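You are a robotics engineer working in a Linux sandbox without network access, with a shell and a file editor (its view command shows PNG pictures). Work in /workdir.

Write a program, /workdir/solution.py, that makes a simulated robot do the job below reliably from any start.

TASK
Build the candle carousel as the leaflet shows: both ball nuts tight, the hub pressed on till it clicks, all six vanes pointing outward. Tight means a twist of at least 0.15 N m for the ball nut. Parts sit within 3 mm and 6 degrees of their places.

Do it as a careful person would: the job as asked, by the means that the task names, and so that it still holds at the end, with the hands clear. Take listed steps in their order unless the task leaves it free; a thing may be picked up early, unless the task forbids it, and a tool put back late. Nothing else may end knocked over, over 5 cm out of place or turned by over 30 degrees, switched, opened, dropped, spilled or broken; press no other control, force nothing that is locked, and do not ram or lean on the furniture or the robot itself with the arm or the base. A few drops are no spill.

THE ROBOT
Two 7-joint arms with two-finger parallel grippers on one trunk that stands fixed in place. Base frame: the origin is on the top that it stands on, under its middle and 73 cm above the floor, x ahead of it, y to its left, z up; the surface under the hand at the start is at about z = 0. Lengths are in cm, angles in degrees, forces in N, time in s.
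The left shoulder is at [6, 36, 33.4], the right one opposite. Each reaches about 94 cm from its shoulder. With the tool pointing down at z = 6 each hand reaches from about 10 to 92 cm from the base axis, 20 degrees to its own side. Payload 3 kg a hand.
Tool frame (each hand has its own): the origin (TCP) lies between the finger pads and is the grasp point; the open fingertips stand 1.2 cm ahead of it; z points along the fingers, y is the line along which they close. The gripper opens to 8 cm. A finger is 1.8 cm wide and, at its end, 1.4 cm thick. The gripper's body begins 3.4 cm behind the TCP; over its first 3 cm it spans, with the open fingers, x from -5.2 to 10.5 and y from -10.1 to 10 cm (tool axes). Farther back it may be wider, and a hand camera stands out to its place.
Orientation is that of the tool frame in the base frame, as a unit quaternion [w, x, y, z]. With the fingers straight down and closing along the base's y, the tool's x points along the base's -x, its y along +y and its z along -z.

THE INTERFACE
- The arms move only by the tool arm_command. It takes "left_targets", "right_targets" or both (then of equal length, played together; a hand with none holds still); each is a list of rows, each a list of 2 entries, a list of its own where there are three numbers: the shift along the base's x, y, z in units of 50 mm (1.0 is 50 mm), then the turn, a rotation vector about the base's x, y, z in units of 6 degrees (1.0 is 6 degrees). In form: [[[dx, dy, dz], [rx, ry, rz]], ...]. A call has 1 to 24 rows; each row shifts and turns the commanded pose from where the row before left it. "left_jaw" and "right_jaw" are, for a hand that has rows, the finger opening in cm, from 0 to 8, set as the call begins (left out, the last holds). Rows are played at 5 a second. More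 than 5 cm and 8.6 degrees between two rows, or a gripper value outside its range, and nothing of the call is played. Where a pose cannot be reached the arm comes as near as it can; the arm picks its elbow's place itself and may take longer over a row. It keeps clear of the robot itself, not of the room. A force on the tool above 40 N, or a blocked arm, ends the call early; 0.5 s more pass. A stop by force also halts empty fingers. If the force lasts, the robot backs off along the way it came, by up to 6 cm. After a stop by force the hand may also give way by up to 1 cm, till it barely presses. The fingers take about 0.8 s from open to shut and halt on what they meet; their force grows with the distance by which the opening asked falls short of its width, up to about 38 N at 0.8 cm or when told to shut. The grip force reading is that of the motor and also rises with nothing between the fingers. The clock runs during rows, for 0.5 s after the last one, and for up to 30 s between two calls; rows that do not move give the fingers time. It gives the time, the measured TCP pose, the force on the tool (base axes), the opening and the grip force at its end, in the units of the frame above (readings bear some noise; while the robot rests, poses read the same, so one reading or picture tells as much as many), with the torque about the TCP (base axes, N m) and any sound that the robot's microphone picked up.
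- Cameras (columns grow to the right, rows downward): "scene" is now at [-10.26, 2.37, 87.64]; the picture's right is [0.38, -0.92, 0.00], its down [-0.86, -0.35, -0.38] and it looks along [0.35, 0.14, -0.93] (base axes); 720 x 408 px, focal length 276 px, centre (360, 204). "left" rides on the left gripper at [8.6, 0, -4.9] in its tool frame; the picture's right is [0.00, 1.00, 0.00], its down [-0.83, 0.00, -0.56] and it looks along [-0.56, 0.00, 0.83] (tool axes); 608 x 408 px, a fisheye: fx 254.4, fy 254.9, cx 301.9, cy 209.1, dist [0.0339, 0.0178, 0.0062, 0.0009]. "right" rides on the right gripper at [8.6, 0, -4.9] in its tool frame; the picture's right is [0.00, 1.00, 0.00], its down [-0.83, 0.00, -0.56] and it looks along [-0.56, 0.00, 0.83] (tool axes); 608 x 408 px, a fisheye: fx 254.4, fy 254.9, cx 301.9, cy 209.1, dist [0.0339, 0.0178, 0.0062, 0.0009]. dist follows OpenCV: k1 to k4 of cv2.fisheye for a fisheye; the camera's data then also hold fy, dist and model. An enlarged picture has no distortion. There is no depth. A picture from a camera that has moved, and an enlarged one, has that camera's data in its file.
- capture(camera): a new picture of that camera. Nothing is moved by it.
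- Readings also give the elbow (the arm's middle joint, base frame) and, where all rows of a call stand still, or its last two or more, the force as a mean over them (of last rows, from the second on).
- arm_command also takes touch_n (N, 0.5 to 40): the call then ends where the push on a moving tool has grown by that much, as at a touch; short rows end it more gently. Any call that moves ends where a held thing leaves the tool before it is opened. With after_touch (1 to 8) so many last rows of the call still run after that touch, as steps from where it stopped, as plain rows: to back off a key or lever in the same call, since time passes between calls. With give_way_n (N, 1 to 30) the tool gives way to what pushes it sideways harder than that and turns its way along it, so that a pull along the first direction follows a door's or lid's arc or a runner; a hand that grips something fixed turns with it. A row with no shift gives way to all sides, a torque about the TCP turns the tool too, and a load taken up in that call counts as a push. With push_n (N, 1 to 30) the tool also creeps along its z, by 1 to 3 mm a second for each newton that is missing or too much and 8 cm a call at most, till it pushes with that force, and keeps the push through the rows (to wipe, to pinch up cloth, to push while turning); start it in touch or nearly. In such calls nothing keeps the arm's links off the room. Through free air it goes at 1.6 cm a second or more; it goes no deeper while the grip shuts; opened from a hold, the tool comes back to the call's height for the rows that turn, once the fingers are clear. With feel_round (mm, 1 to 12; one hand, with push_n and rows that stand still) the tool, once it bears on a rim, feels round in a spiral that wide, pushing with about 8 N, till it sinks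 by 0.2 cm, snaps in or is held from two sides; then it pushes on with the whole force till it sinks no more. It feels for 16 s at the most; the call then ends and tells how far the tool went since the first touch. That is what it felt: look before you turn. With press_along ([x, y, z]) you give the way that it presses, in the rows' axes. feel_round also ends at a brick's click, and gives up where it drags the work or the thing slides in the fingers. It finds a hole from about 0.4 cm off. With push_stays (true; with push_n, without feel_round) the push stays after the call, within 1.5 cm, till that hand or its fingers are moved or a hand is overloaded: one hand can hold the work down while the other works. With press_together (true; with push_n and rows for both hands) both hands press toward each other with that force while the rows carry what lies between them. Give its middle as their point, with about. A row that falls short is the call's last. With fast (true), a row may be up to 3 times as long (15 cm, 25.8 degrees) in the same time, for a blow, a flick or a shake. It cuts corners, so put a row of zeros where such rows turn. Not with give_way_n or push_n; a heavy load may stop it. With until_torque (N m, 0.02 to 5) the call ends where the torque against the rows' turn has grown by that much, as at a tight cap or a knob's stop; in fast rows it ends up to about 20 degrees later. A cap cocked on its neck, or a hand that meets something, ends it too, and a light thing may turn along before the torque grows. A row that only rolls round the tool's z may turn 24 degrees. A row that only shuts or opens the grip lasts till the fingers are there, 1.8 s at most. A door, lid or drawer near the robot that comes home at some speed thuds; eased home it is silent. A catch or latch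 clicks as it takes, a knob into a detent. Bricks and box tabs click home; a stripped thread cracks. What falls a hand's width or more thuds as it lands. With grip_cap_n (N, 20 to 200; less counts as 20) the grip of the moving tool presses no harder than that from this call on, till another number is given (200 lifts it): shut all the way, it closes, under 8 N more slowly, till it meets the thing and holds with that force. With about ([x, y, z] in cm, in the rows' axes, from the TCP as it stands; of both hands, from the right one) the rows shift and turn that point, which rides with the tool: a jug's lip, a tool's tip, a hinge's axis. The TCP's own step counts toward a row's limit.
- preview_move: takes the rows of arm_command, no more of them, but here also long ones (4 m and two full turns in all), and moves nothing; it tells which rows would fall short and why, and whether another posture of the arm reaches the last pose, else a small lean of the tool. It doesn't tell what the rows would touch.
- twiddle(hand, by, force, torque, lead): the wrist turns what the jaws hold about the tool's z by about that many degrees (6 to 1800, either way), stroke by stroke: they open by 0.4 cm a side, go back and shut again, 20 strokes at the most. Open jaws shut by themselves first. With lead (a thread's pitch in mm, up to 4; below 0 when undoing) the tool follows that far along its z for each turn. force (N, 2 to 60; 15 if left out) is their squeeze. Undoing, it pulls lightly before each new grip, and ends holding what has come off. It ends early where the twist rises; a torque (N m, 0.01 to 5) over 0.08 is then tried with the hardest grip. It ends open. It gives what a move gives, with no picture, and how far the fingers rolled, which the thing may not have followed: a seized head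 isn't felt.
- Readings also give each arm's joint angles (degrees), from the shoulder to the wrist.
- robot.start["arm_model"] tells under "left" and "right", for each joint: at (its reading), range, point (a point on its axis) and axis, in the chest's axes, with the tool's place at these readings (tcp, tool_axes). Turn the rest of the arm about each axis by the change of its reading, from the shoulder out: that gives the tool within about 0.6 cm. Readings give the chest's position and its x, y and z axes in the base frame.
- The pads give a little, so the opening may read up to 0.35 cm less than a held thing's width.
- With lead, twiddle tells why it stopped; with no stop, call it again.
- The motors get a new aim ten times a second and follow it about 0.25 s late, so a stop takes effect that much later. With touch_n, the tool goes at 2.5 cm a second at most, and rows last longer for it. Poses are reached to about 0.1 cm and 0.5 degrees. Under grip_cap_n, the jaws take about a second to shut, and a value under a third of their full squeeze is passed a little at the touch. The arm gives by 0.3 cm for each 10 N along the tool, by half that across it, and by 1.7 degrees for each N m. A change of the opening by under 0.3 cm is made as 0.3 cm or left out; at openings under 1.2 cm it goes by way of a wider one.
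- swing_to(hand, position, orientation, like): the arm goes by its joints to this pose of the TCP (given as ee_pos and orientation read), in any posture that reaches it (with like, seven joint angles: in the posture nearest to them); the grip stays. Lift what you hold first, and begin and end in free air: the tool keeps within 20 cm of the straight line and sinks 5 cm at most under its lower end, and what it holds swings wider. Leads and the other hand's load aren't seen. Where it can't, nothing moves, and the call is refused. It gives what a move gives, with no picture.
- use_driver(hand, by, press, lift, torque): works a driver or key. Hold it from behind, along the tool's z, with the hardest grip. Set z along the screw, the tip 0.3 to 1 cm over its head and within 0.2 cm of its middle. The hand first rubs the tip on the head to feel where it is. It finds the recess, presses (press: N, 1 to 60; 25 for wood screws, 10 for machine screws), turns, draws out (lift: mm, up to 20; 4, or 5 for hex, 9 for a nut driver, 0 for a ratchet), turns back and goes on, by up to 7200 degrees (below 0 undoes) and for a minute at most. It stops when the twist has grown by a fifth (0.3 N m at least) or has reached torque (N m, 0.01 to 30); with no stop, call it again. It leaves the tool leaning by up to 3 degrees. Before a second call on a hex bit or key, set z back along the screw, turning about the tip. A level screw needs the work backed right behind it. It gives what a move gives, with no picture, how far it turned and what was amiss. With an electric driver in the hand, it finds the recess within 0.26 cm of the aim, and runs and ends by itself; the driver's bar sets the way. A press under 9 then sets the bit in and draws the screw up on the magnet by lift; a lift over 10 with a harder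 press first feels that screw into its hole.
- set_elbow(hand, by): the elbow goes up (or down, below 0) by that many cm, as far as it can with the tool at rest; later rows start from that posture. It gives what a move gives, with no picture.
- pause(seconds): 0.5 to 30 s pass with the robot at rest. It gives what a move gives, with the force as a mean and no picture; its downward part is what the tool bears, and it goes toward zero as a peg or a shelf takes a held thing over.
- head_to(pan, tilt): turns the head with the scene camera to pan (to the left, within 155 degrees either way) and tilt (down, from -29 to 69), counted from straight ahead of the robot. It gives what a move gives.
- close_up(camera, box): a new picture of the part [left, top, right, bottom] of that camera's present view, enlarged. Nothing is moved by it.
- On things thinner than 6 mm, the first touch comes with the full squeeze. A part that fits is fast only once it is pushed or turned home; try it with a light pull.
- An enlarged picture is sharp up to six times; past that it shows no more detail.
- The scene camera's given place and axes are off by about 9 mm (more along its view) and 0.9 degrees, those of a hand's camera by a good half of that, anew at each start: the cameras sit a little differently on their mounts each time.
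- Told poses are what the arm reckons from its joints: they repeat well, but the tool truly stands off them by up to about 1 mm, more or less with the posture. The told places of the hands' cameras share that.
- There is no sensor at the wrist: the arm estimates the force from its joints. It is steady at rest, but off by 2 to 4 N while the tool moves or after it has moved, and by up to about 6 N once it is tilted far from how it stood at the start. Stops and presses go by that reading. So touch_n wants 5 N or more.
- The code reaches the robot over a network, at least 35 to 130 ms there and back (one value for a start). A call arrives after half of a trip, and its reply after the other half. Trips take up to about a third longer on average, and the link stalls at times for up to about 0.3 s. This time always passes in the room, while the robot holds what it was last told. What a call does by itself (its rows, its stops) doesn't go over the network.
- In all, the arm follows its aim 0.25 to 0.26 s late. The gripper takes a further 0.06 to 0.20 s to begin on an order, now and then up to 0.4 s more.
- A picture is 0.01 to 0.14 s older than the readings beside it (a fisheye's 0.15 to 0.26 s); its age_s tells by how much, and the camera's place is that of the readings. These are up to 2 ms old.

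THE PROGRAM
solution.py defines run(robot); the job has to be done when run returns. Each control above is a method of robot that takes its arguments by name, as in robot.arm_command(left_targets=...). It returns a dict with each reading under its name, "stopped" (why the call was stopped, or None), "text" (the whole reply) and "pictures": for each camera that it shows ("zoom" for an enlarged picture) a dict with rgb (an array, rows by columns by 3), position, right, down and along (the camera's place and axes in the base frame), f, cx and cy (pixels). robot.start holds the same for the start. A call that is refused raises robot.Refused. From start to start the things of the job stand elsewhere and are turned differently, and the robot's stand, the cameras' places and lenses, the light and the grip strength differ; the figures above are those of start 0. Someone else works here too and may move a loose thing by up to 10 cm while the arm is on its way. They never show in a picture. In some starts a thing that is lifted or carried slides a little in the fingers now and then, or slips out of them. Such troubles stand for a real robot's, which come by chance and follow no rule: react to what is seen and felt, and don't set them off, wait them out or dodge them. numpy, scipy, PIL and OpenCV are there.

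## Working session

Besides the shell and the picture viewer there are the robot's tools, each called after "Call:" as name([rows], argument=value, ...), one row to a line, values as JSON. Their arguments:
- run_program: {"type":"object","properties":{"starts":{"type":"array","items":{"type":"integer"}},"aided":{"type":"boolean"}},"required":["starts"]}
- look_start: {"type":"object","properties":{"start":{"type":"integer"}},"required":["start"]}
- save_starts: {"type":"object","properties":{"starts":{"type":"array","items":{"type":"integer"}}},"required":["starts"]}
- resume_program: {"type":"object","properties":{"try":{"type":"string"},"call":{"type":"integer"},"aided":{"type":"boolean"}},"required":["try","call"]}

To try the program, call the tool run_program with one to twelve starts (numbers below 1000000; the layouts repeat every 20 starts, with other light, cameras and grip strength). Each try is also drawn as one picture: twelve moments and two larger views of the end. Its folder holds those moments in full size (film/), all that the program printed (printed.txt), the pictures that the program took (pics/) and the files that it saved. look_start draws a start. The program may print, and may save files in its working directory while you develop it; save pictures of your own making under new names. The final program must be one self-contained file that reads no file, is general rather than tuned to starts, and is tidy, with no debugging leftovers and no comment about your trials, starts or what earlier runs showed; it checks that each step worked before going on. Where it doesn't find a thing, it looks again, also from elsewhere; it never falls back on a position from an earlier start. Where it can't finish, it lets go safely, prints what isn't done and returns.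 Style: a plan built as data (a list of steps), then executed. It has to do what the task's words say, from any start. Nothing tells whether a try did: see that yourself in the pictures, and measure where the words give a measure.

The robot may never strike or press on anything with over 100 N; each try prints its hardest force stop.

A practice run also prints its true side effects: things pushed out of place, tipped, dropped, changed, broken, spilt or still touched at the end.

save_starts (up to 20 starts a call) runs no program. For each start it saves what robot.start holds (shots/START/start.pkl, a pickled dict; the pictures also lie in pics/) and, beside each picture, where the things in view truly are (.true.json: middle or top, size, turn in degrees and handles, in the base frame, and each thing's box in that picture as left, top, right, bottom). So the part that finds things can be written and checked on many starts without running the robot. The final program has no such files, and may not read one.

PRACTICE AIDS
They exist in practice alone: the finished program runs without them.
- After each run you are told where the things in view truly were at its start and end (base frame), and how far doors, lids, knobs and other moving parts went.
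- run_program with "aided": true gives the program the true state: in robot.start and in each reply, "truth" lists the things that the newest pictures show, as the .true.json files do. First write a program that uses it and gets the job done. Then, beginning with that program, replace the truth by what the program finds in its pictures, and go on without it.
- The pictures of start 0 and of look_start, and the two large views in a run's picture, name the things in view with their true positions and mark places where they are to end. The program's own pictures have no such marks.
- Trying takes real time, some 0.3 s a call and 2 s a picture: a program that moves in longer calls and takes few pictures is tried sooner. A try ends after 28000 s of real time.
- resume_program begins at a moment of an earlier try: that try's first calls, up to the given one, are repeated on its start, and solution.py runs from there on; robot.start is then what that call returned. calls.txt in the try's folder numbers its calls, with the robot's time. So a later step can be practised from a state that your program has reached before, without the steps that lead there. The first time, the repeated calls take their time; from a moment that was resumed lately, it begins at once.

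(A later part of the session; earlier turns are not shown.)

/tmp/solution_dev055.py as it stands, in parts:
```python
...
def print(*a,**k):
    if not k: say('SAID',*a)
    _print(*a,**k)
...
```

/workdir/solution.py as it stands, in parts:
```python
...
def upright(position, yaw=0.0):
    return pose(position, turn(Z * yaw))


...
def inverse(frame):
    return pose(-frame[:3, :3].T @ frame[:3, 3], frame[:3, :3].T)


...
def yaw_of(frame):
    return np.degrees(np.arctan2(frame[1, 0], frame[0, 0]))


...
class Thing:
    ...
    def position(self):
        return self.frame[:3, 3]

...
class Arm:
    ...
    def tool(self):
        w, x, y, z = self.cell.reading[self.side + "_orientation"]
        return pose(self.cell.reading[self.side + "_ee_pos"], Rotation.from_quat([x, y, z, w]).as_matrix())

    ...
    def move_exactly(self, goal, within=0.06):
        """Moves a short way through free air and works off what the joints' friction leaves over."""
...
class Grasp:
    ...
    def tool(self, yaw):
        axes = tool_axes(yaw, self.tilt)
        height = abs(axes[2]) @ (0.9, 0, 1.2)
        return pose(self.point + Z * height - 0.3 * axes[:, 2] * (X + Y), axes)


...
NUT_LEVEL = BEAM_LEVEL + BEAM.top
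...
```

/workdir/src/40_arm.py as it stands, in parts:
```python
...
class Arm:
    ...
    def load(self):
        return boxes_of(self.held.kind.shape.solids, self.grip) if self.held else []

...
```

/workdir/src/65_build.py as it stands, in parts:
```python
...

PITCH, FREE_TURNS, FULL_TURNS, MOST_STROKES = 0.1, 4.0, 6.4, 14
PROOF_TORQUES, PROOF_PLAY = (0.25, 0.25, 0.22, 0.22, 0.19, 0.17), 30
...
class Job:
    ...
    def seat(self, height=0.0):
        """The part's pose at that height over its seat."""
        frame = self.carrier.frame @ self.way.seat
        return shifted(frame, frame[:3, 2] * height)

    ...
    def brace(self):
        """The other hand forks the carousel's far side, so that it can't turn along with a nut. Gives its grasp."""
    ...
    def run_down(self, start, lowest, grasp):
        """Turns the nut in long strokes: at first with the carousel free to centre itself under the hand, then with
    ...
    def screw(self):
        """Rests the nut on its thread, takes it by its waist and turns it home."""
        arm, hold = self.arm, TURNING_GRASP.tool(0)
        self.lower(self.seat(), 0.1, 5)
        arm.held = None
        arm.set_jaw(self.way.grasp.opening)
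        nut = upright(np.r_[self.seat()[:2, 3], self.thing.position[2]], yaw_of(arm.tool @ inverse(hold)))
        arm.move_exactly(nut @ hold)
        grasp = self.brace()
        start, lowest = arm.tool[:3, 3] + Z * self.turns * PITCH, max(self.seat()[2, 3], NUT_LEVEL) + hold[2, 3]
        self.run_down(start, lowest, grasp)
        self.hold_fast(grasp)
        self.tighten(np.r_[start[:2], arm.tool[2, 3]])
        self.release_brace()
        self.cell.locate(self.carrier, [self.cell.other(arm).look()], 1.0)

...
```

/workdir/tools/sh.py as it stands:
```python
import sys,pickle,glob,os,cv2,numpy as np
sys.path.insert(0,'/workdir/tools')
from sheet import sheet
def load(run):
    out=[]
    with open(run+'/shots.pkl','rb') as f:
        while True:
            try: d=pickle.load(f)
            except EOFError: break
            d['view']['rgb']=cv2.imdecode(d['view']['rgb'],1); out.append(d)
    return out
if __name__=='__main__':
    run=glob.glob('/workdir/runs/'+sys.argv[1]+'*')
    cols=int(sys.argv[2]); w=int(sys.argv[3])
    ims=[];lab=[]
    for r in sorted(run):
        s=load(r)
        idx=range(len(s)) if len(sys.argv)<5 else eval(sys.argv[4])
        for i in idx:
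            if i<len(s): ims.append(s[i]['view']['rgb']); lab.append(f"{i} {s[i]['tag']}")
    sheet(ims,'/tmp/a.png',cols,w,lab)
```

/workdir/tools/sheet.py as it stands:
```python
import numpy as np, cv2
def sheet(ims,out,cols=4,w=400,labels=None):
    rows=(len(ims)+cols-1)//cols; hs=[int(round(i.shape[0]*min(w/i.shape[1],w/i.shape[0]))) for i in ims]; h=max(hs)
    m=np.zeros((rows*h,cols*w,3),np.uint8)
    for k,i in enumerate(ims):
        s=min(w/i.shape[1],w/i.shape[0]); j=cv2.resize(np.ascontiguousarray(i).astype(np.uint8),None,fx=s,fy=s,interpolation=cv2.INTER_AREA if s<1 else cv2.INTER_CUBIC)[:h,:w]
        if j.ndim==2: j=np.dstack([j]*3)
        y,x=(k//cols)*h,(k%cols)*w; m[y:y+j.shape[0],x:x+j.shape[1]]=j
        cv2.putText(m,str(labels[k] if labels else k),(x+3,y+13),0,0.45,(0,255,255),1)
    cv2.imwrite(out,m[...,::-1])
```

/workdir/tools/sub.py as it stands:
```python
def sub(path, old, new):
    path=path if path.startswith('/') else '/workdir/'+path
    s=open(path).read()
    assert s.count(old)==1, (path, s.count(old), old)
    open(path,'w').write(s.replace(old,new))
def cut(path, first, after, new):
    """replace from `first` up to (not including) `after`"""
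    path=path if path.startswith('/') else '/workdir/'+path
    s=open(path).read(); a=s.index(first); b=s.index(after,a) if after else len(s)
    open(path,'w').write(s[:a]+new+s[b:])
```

View /workdir/runs/061_start148/film.png

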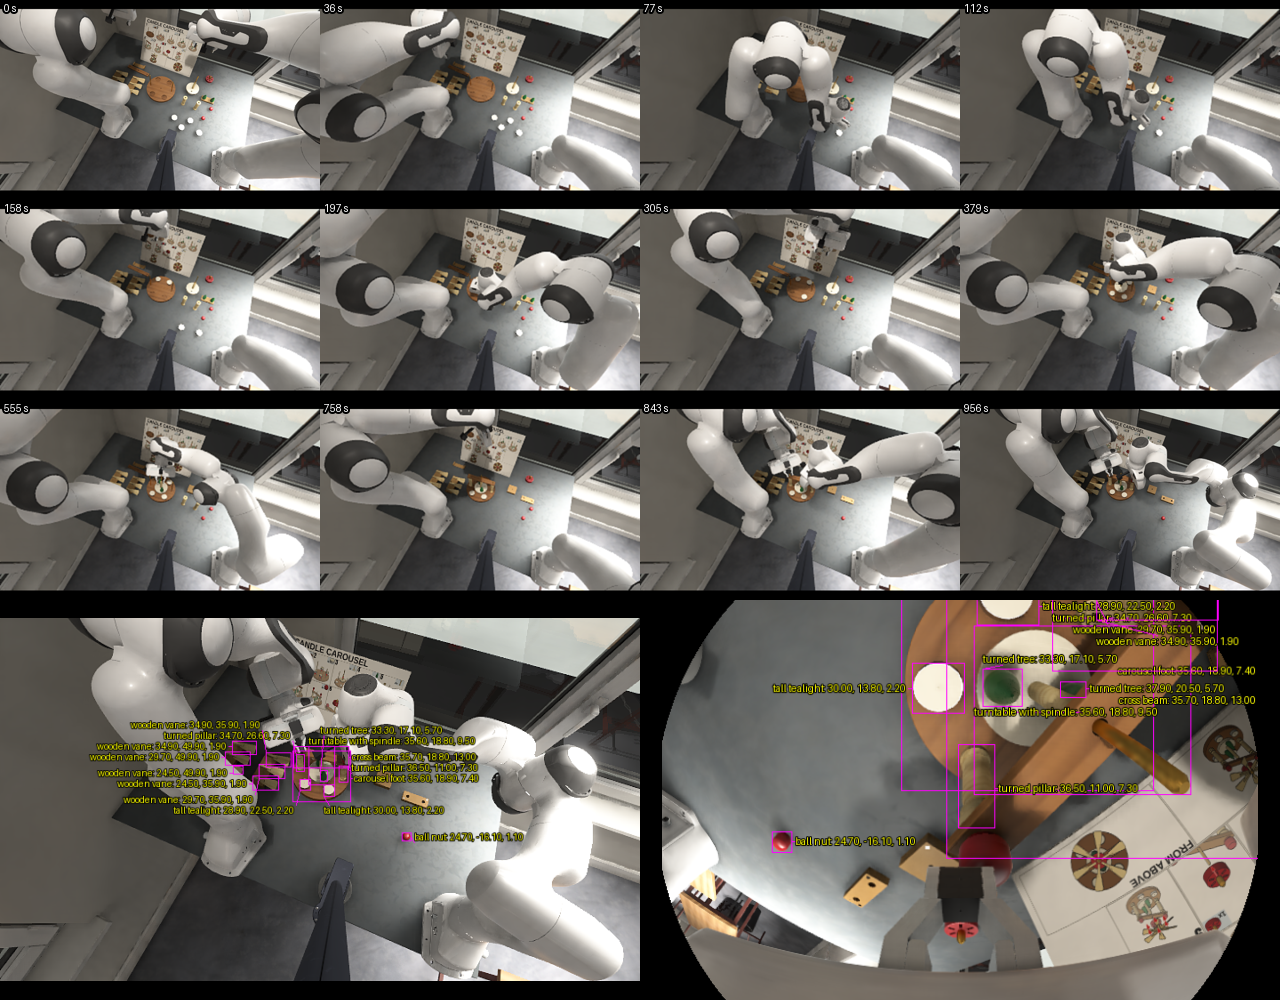

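```bash
cd /workdir && cmp solution.py runs/060_start148/solution.py && echo same; sed -n 520,625p runs/060_start148/calls.txt | awk '{printf "%s:%s:%s ",$1,$2,substr($4,1,5)}'; echo; head -c 1500 runs/061_start148/calls.txt | head -5; sed -n 520,612p runs/061_start148/calls.txt | awk '{printf "%s:%s:%s ",$1,$2,substr($4,1,5)}'; echo; ls runs/060_start148/pics/*.png | sed 's/.*\///' | sort -n | awk -F_ '$1>500 && $1<820' | tr '\n' ' '
```

```text
same
520:778.6:pause 521:780.2:arm_c 522:780.3:captu 523:782.3:arm_c 524:783.9:arm_c 525:783.9:close 526:785.6:arm_c 527:786.8:arm_c 528:789.0:arm_c 529:790.7:arm_c 530:791.9:arm_c 531:793.0:arm_c 532:795.2:arm_c 533:798.0:swing 534:800.5:swing 535:801.8:pause 536:801.9:captu 537:802.9:previ 538:803.7:arm_c 539:806.5:arm_c 540:806.6:close 541:808.1:arm_c 542:809.3:arm_c 543:810.5:arm_c 544:811.3:arm_c 545:813.3:arm_c 546:814.9:arm_c 547:818.0:arm_c 548:819.0:arm_c 549:820.2:arm_c 550:821.0:arm_c 551:824.2:arm_c 552:825.5:arm_c 553:828.7:arm_c 554:829.7:arm_c 555:830.8:arm_c 556:831.6:arm_c 557:834.8:arm_c 558:836.0:arm_c 559:839.2:arm_c 560:840.1:arm_c 561:841.3:arm_c 562:842.1:arm_c 563:845.3:arm_c 564:846.5:arm_c 565:849.6:arm_c 566:850.6:arm_c 567:851.8:arm_c 568:852.6:arm_c 569:855.9:arm_c 570:857.0:arm_c 571:860.2:arm_c 572:861.2:arm_c 573:862.4:arm_c 574:863.2:arm_c 575:866.3:arm_c 576:867.5:arm_c 577:870.7:arm_c 578:871.7:arm_c 579:872.9:arm_c 580:874.0:arm_c 581:879.4:arm_c 582:880.2:arm_c 583:881.4:arm_c 584:884.6:arm_c 585:885.5:arm_c 586:886.9:arm_c 587:892.3:arm_c 588:893.9:arm_c 589:897.1:arm_c 590:898.1:arm_c 591:899.2:arm_c 592:904.0:arm_c 593:905.6:arm_c 594:908.4:arm_c 595:909.4:arm_c 596:910.5:arm_c 597:919.9:twidd 598:921.0:arm_c 599:946.5:twidd 600:947.5:arm_c 601:948.9:arm_c 602:977.0:twidd 603:977.9:arm_c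 604:979.1:arm_c 605:990.9:twidd 606:992.3:arm_c 607:993.8:arm_c 608:993.9:captu 609:996.0:arm_c 610:997.6:arm_c 611:997.7:close 612:1009.1:swing 613:1011.4:swing 614:1012.5:pause 615:1013.8:arm_c 616:1017.8:swing 617:1018.9:swing 618:1019.9:pause 619:1020.0:captu 620:1021.0:captu 621:1022.1:previ 622:1022.9:arm_c 623:1025.6:arm_c 624:1025.7:close 625:1027.2:arm_c 
1 1.3 s arm_command
2 2.1 s arm_command
3 3.6 s swing_to
4 4.7 s pause
5 6.3 s swing_to
520:781.4:pause 521:782.9:arm_c 522:783.0:captu 523:785.1:arm_c 524:786.6:arm_c 525:786.7:close 526:788.4:arm_c 527:789.6:arm_c 528:791.7:arm_c 529:793.0:arm_c 530:794.2:arm_c 531:795.4:arm_c 532:797.6:arm_c 533:800.3:swing 534:802.9:swing 535:804.1:pause 536:804.2:captu 537:805.2:previ 538:806.0:arm_c 539:808.8:arm_c 540:808.9:close 541:810.5:arm_c 542:811.6:arm_c 543:813.0:arm_c 544:813.8:arm_c 545:815.8:arm_c 546:817.4:arm_c 547:820.7:arm_c 548:821.7:arm_c 549:823.0:arm_c 550:823.8:arm_c 551:827.0:arm_c 552:828.3:arm_c 553:831.6:arm_c 554:832.6:arm_c 555:833.8:arm_c 556:834.5:arm_c 557:837.7:arm_c 558:839.3:arm_c 559:842.5:arm_c 560:843.5:arm_c 561:844.7:arm_c 562:845.5:arm_c 563:848.6:arm_c 564:849.8:arm_c 565:853.0:arm_c 566:854.0:arm_c 567:855.1:arm_c 568:855.9:arm_c 569:859.2:arm_c 570:860.4:arm_c 571:863.6:arm_c 572:864.5:arm_c 573:865.9:arm_c 574:866.7:arm_c 575:869.9:arm_c 576:871.1:arm_c 577:874.2:arm_c 578:875.2:arm_c 579:876.4:arm_c 580:877.6:arm_c 581:883.1:arm_c 582:883.9:arm_c 583:885.0:arm_c 584:888.2:arm_c 585:889.2:arm_c 586:890.6:arm_c 587:896.7:arm_c 588:898.6:arm_c 589:901.8:arm_c 590:902.8:arm_c 591:904.0:arm_c 592:906.6:arm_c 593:907.9:arm_c 594:911.4:arm_c 595:912.3:arm_c 596:913.7:arm_c 597:915.8:twidd 598:916.8:arm_c 599:918.8:twidd 600:920.0:arm_c 601:921.1:arm_c 602:922.0:twidd 603:923.0:arm_c 604:924.1:arm_c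 605:926.2:twidd 606:945.3:twidd 607:947.4:twidd 608:949.5:twidd 609:951.6:twidd 610:953.7:twidd 611:955.8:twidd 
501_zoom.png 508_left.png 511_zoom.png 515_zoom.png 523_left.png 527_zoom.png 535_zoom.png 537_left.png 540_zoom.png 551_zoom.png 560_right.png 564_zoom.png 570_zoom.png 574_right.png 577_zoom.png 588_left.png 593_zoom.png 664_left.png 668_zoom.png 676_left.png 677_left.png 681_zoom.png 688_left.png 693_left.png 697_zoom.png 703_zoom.png 708_left.png 711_zoom.png 723_right.png 727_zoom.png 795_right.png 798_zoom.png 808_left.png 812_zoom.png 819_zoom.png 
```

```bash
cd /workdir && python3 - <<'E'
from PIL import Image, ImageDraw
d='runs/060_start148/pics/'
M=Image.new('RGB',(1920,1000))
for k,n in enumerate(['577_zoom','593_zoom','664_left','668_zoom','723_right','727_zoom','795_right','798_zoom']):
    im=Image.open(d+n+'.png').convert('RGB'); im.thumbnail((480,500)) 
    ImageDraw.Draw(im).text((5,5),n,fill='yellow'); M.paste(im,((k%4)*480,(k//4)*500))
M.save('/tmp/n148.png')
E
cat runs/060_start148/pics/664_left.json; echo; cat runs/060_start148/pics/668_zoom.json; sed -n 1,30p dev/off.py | cut -c1-200
```

```text
{"position": [39.94, 32.87, 15.3], "right": [0.7484, -0.6633, 0.0003], "down": [-0.0108, -0.0117, 0.9999], "along": [-0.6632, -0.7483, -0.0159], "f": 254.4, "cx": 301.9, "cy": 209.1, "fy": 254.9, "dist": [0.0339, 0.0178, 0.0062, 0.0009], "model": "fisheye", "age_s": 0.243}
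{"position": [37.94, 2.3, 23.93], "right": [-0.9392, -0.3435, 0.0059], "down": [-0.2769, 0.7672, 0.5785], "along": [-0.2033, 0.5416, -0.8156], "f": 689.3, "cx": 293.5, "cy": 187.8, "age_s": 0.22}import sys,glob,json,pickle,time
sys.path.insert(0,'/workdir/tools')
from sh import load
from sheet import sheet
for f in sorted(glob.glob('/workdir/src/*.py')): exec(compile(open(f).read(),f,'exec'))
np.set_printoptions(precision=2,suppress=True,linewidth=170)
def views(run):
    out=[]
    for d in load(glob.glob('/workdir/runs/'+run+'*')[0]):
        v=View.__new__(View); v.load=[]; v.__dict__.update(d['view']); v.meta=d; v.cache={}; out.append(v)
    return out
def truth(n):
    f=glob.glob(f'/workdir/shots/{n%20}/**/*scene.true.json',recursive=True)[0]
    return json.load(open(f))
def draw(view,shape,frame,img=None,col=(0,255,0),k=1,others=()):
    if img is None: img=cv2.resize(view.rgb,None,fx=k,fy=k,interpolation=cv2.INTER_CUBIC)
    p,_=outline(view,shape,frame,others)
    for u,v in (view.project(place(frame,p))+0.5)*k-0.5:
        if 0<=int(round(v))<img.shape[0] and 0<=int(round(u))<img.shape[1]: img[int(round(v)),int(round(u))]=col
    return img
def cal11(n,tags=('wide',)):
    CAL=pickle.load(open('/tmp/cal11.pkl','rb')); V=[v for v in views(f'011_start{n}') if v.meta['tag'] in tags]
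    for v in V:
        v.camera=v.told@CAL[n,v.meta['side']][0]
        if v.dist is not None: v.grey=table_grey(v)
    return V
def flat_rgb(v,z,xs=(0,72),ys=(-58,64),g=0.2):
    P=np.stack(np.meshgrid(np.arange(xs[1],xs[0],-g),np.arange(ys[1],ys[0],-g),[z],indexing='ij'),-1)[:,:,0]
    return v.sample(v.rgb,v.project(P))*v.shows(P)[...,None]
def ray(v,px):
```

View /tmp/n148.png

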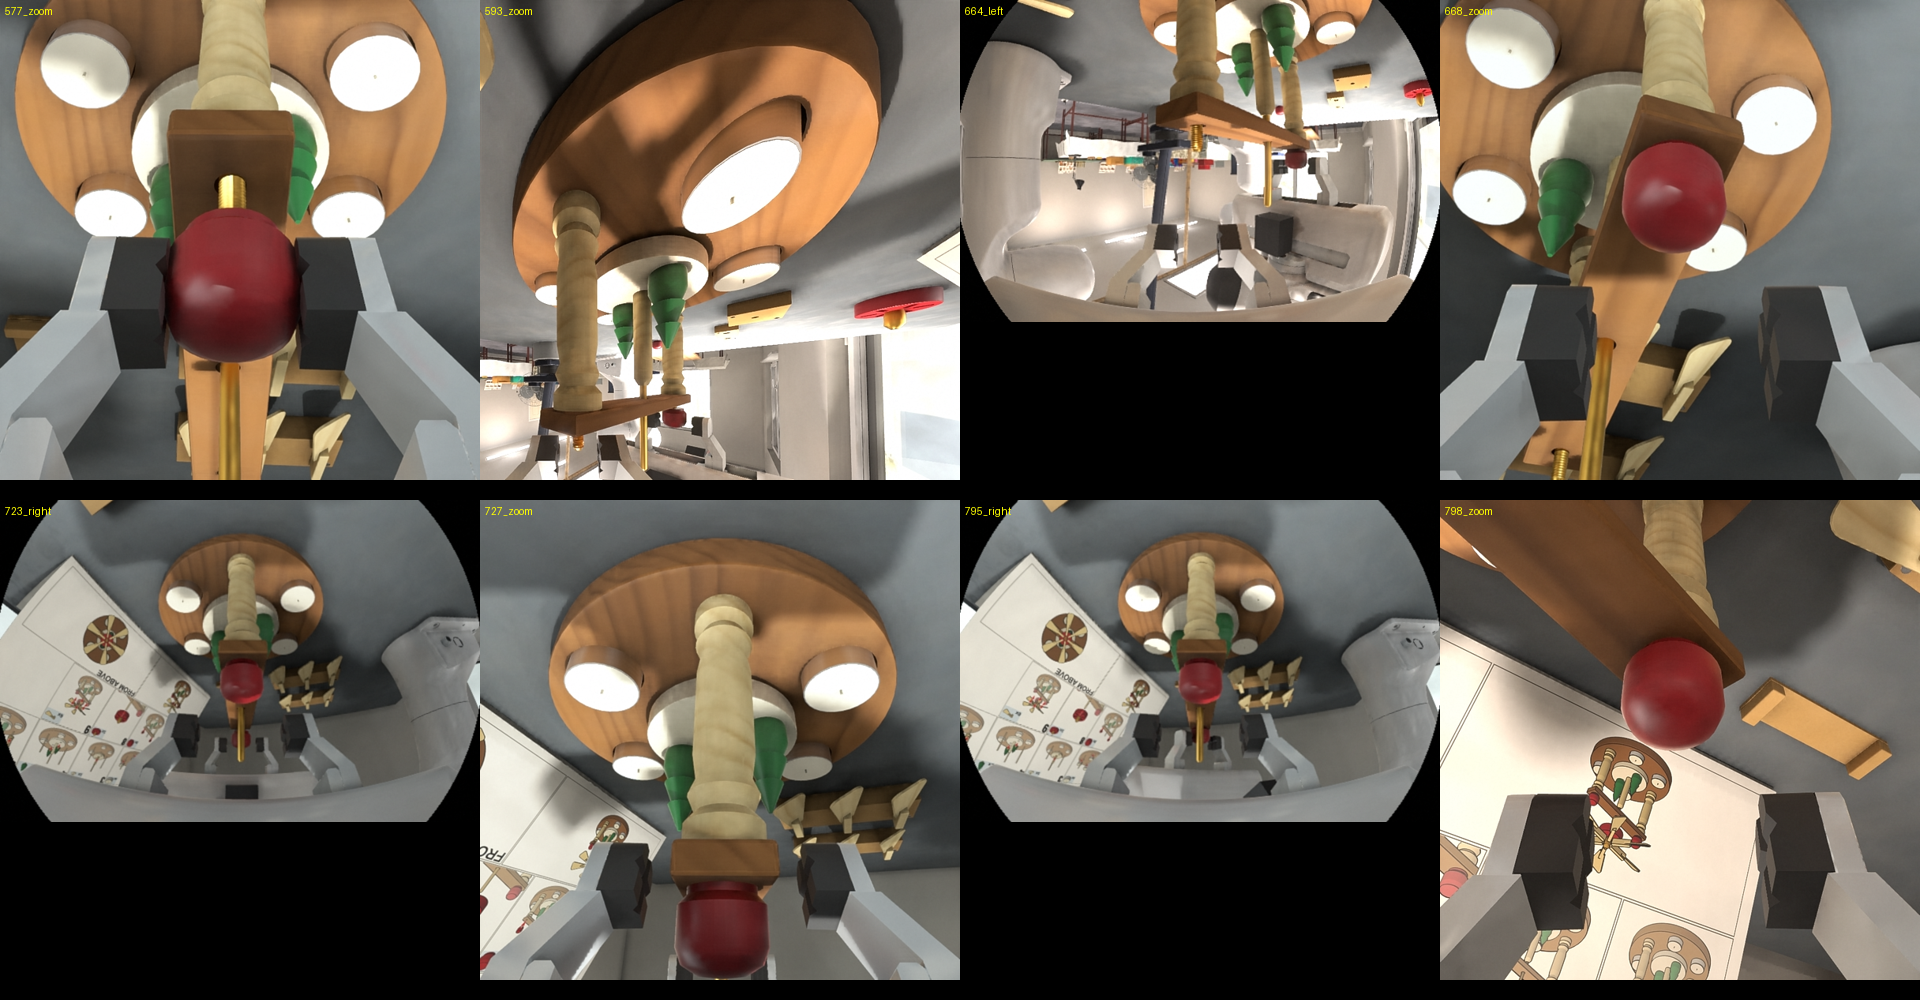

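```bash
cd /workdir && python3 - <<'E'
from PIL import Image, ImageDraw
import json,glob,numpy as np
d='runs/060_start148/pics/'
M=Image.new('RGB',(1800,600))
for k,(n,box) in enumerate([('593_zoom',(0.33,0.78,0.53,0.98)),('664_left',(0.62,0.38,0.79,0.63)),('727_zoom',(0.33,0.65,0.68,1.0))]):
    im=Image.open(d+n+'.png').convert('RGB'); w,h=im.size
    c=im.crop((int(box[0]*w),int(box[1]*h),int(box[2]*w),int(box[3]*h))).resize((600,600),Image.BICUBIC).rotate(180)
    ImageDraw.Draw(c).text((5,5),n,fill='yellow'); M.paste(c,(k*600,0))
M.save('/tmp/n148b.png')
for n in ('570_zoom','574_right','577_zoom','668_zoom','798_zoom'): print(n,json.load(open(d+n+'.json'))['position'])
# twiddle counts and durations in every start
for r in sorted(glob.glob('runs/060*')):
    L=[l.split() for l in open(r+'/calls.txt')]
    print(r[-3:],[round(float(L[k][1])-float(L[k-1][1])) for k in range(len(L)) if L[k][3]=='twiddle'])
E
```

```text
570_zoom [31.06, -27.74, 9.91]
574_right [35.4, 1.65, 23.24]
577_zoom [35.53, 1.77, 21.61]
668_zoom [37.94, 2.3, 23.93]
798_zoom [32.21, 20.51, 23.85]
141 [14, 12, 11]
143 [14, 12, 12]
146 [12, 12]
147 [12, 12]
148 [9, 26, 28, 12, 12]
149 [12, 12]
150 [12, 12]
151 [12, 12]
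152 [13, 13]
155 [13, 12]
157 [12, 12]
159 [12, 12]
```

View /tmp/n148b.png

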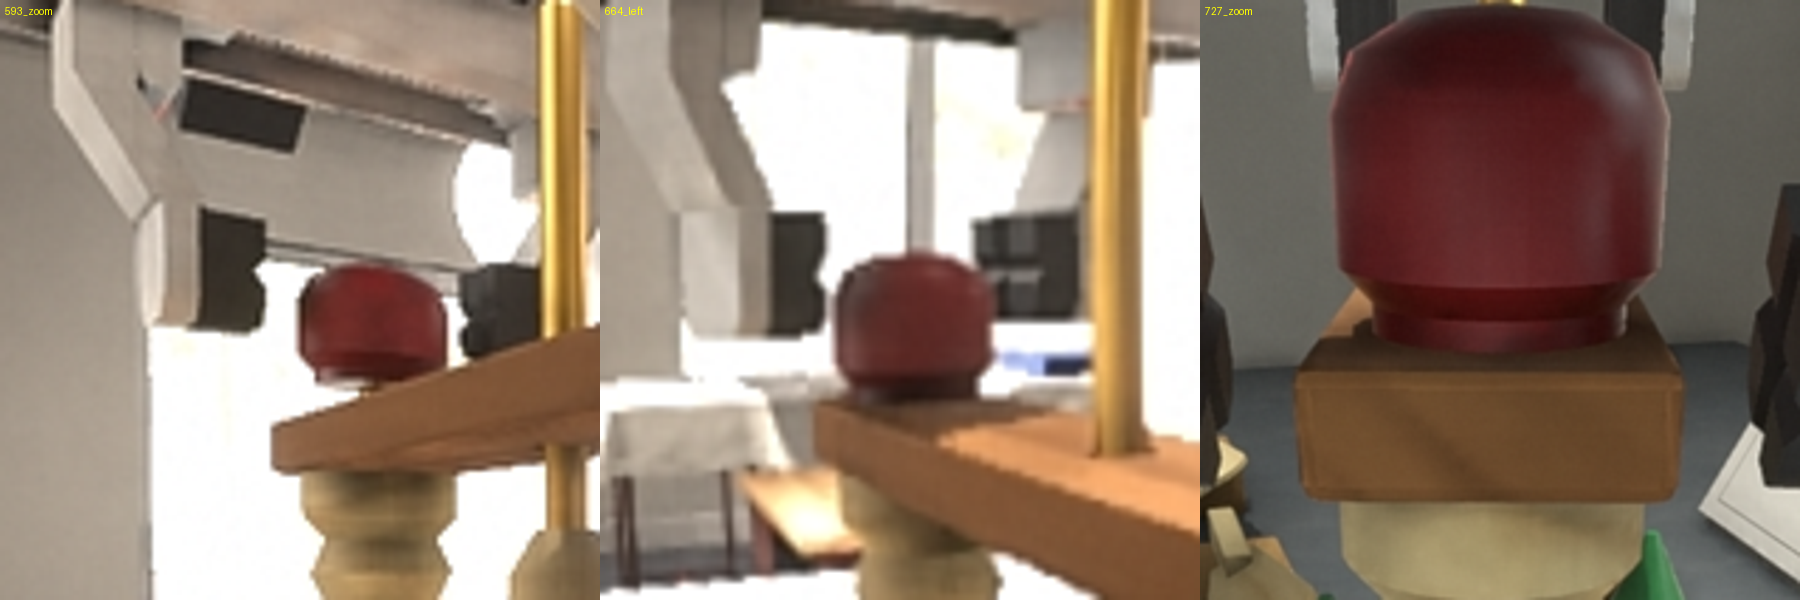

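```bash
cd /workdir && python3 - <<'E'
import glob,re,numpy as np
out=[]
for d in sorted(glob.glob('runs/05[125]_start*')):
    L=open(d+'/log.txt').read().split('\n')
    for k,l in enumerate(L):
        if "{'touch_n': 5}" in l:
            h=l.split()[2]; zs=[]
            for m in L[k:k+60]:
                if m.startswith('  #') and len(m.split())>3 and m.split()[2]==h:
                    z=re.search(r't [\d.]+ \[([^\]]*)\]',m)
                    if z: zs.append((float(z.group(1).split()[2]),"_jaw': 0.0" in m))
            first=next(z for z,c in zs if c)
            end=next(m for m in L[k:] if m.startswith('TURNS')); j=L.index(end,k)
            last=[float(re.search(r't [\d.]+ \[([^\]]*)\]',m).group(1).split()[2]) for m in L[k:j] if 'until_torque' in m]
            out.append((first,last[-1] if last else np.nan,d[5:],h))
a=np.array([o[:2] for o in out]); print(len(a)); print(np.sort(a[:,0]).round(2)); print(np.sort(a[:,1]).round(2)); print(sorted(out)[-5:])
E
grep -h "TROUBLE" runs/05[125]*/log.txt | sort | uniq -c | sort -rn
```

```text
70
[15.93 16.05 16.07 16.1  16.11 16.16 16.16 16.16 16.16 16.17 16.17 16.18
 16.18 16.18 16.18 16.19 16.19 16.19 16.19 16.2  16.2  16.21 16.21 16.21
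 16.21 16.21 16.21 16.21 16.22 16.22 16.22 16.22 16.22 16.22 16.23 16.23
 16.23 16.23 16.23 16.24 16.24 16.24 16.24 16.24 16.24 16.25 16.25 16.25
 16.26 16.26 16.27 16.27 16.27 16.27 16.28 16.29 16.29 16.29 16.29 16.3
 16.3  16.31 16.31 16.32 16.35 16.37 16.38 16.38 16.39 16.45]
[15.57 15.63 15.63 15.65 15.66 15.67 15.68 15.69 15.69 15.69 15.69 15.69
 15.69 15.69 15.69 15.69 15.7  15.7  15.7  15.7  15.7  15.7  15.71 15.71
 15.71 15.71 15.71 15.71 15.71 15.71 15.71 15.71 15.71 15.71 15.71 15.72
 15.72 15.72 15.73 15.73 15.73 15.73 15.73 15.73 15.74 15.74 15.74 15.74
 15.74 15.74 15.74 15.75 15.75 15.75 15.75 15.75 15.75 15.76 15.78 15.79
 15.8  15.81 15.82 15.82 15.82 15.83 15.85 15.87 15.87 15.99]
[(16.37, 15.87, '052_start113', 'r'), (16.38, 15.82, '051_start98', 'r'), (16.38, 15.87, '052_start112', 'l'), (16.39, 15.69, '051_start90', 'l'), (16.45, 15.99, '052_start108', 'l')]
      7 TROUBLE the beam sits askew in the fingers
      6 TROUBLE the tealight is not where it was
      4 TROUBLE the left hand met something
      4 TROUBLE the left arm strays from its way
      3 TROUBLE the hub is not where it was
      3 TROUBLE the ball nut is not where it was
      2 TROUBLE the hub sits askew in the fingers
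      2 TROUBLE the beam has not stayed in its seat
      1 TROUBLE the vane stopped 0.4 cm short of its seat
      1 TROUBLE the vane sits askew in the fingers
      1 TROUBLE the vane did not come up
      1 TROUBLE the turntable has slipped out of the fingers
      1 TROUBLE the tree has slipped out of the fingers
      1 TROUBLE the tealight has slipped out of the fingers
      1 TROUBLE the right arm strays from its way
      1 TROUBLE the hub has slipped out of the fingers
      1 TROUBLE the fingers missed the beam
      1 TROUBLE the arm fell short
```

```bash
cd /workdir && python3 - <<'E'
import sys; sys.path.insert(0,'tools')
from sub import sub
p='src/65_build.py'
sub(p,'PITCH, FREE_TURNS, FULL_TURNS, MOST_STROKES = 0.1, 4.0, 6.4, 14','PITCH, THREAD_LENGTH, FREE_TURNS, FULL_TURNS, MOST_STROKES = 0.1, 0.55, 4.0, 6.4, 14')
sub(p,'''        nut = upright(np.r_[self.seat()[:2, 3], self.thing.position[2]], yaw_of(arm.tool @ inverse(hold)))
        arm.move_exactly(nut @ hold)
        grasp = self.brace()
        start, lowest = arm.tool[:3, 3] + Z * self.turns * PITCH, max(self.seat()[2, 3], NUT_LEVEL) + hold[2, 3]
        self.run_down(start, lowest, grasp)
''','''        level = max(self.seat()[2, 3], NUT_LEVEL)
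        nut = np.r_[self.seat()[:2, 3], min(self.thing.position[2], level + THREAD_LENGTH)]
        arm.move_exactly(upright(nut, yaw_of(arm.tool @ inverse(hold))) @ hold)
        grasp = self.brace()
        start = arm.tool[:3, 3] + Z * self.turns * PITCH
        self.run_down(start, level + hold[2, 3], grasp)
''')
E
cat src/*.py > solution.py; python3 -m py_compile solution.py && python3 -c "import runpy; print(len(runpy.run_path('solution.py')['PLAN']))"; awk 'length>120' solution.py; diff backup/solution_060.py solution.py; cp solution.py backup/solution_062.py; pgrep -fa "dry2|q2"
```

```text
19
1773c1773
< PITCH, FREE_TURNS, FULL_TURNS, MOST_STROKES = 0.1, 4.0, 6.4, 14
---
> PITCH, THREAD_LENGTH, FREE_TURNS, FULL_TURNS, MOST_STROKES = 0.1, 0.55, 4.0, 6.4, 14
2109,2110c2109,2111
<         nut = upright(np.r_[self.seat()[:2, 3], self.thing.position[2]], yaw_of(arm.tool @ inverse(hold)))
<         arm.move_exactly(nut @ hold)
---
>         level = max(self.seat()[2, 3], NUT_LEVEL)
>         nut = np.r_[self.seat()[:2, 3], min(self.thing.position[2], level + THREAD_LENGTH)]
>         arm.move_exactly(upright(nut, yaw_of(arm.tool @ inverse(hold))) @ hold)
2112,2113c2113,2114
<         start, lowest = arm.tool[:3, 3] + Z * self.turns * PITCH, max(self.seat()[2, 3], NUT_LEVEL) + hold[2, 3]
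<         self.run_down(start, lowest, grasp)
---
>         start = arm.tool[:3, 3] + Z * self.turns * PITCH
>         self.run_down(start, level + hold[2, 3], grasp)
```

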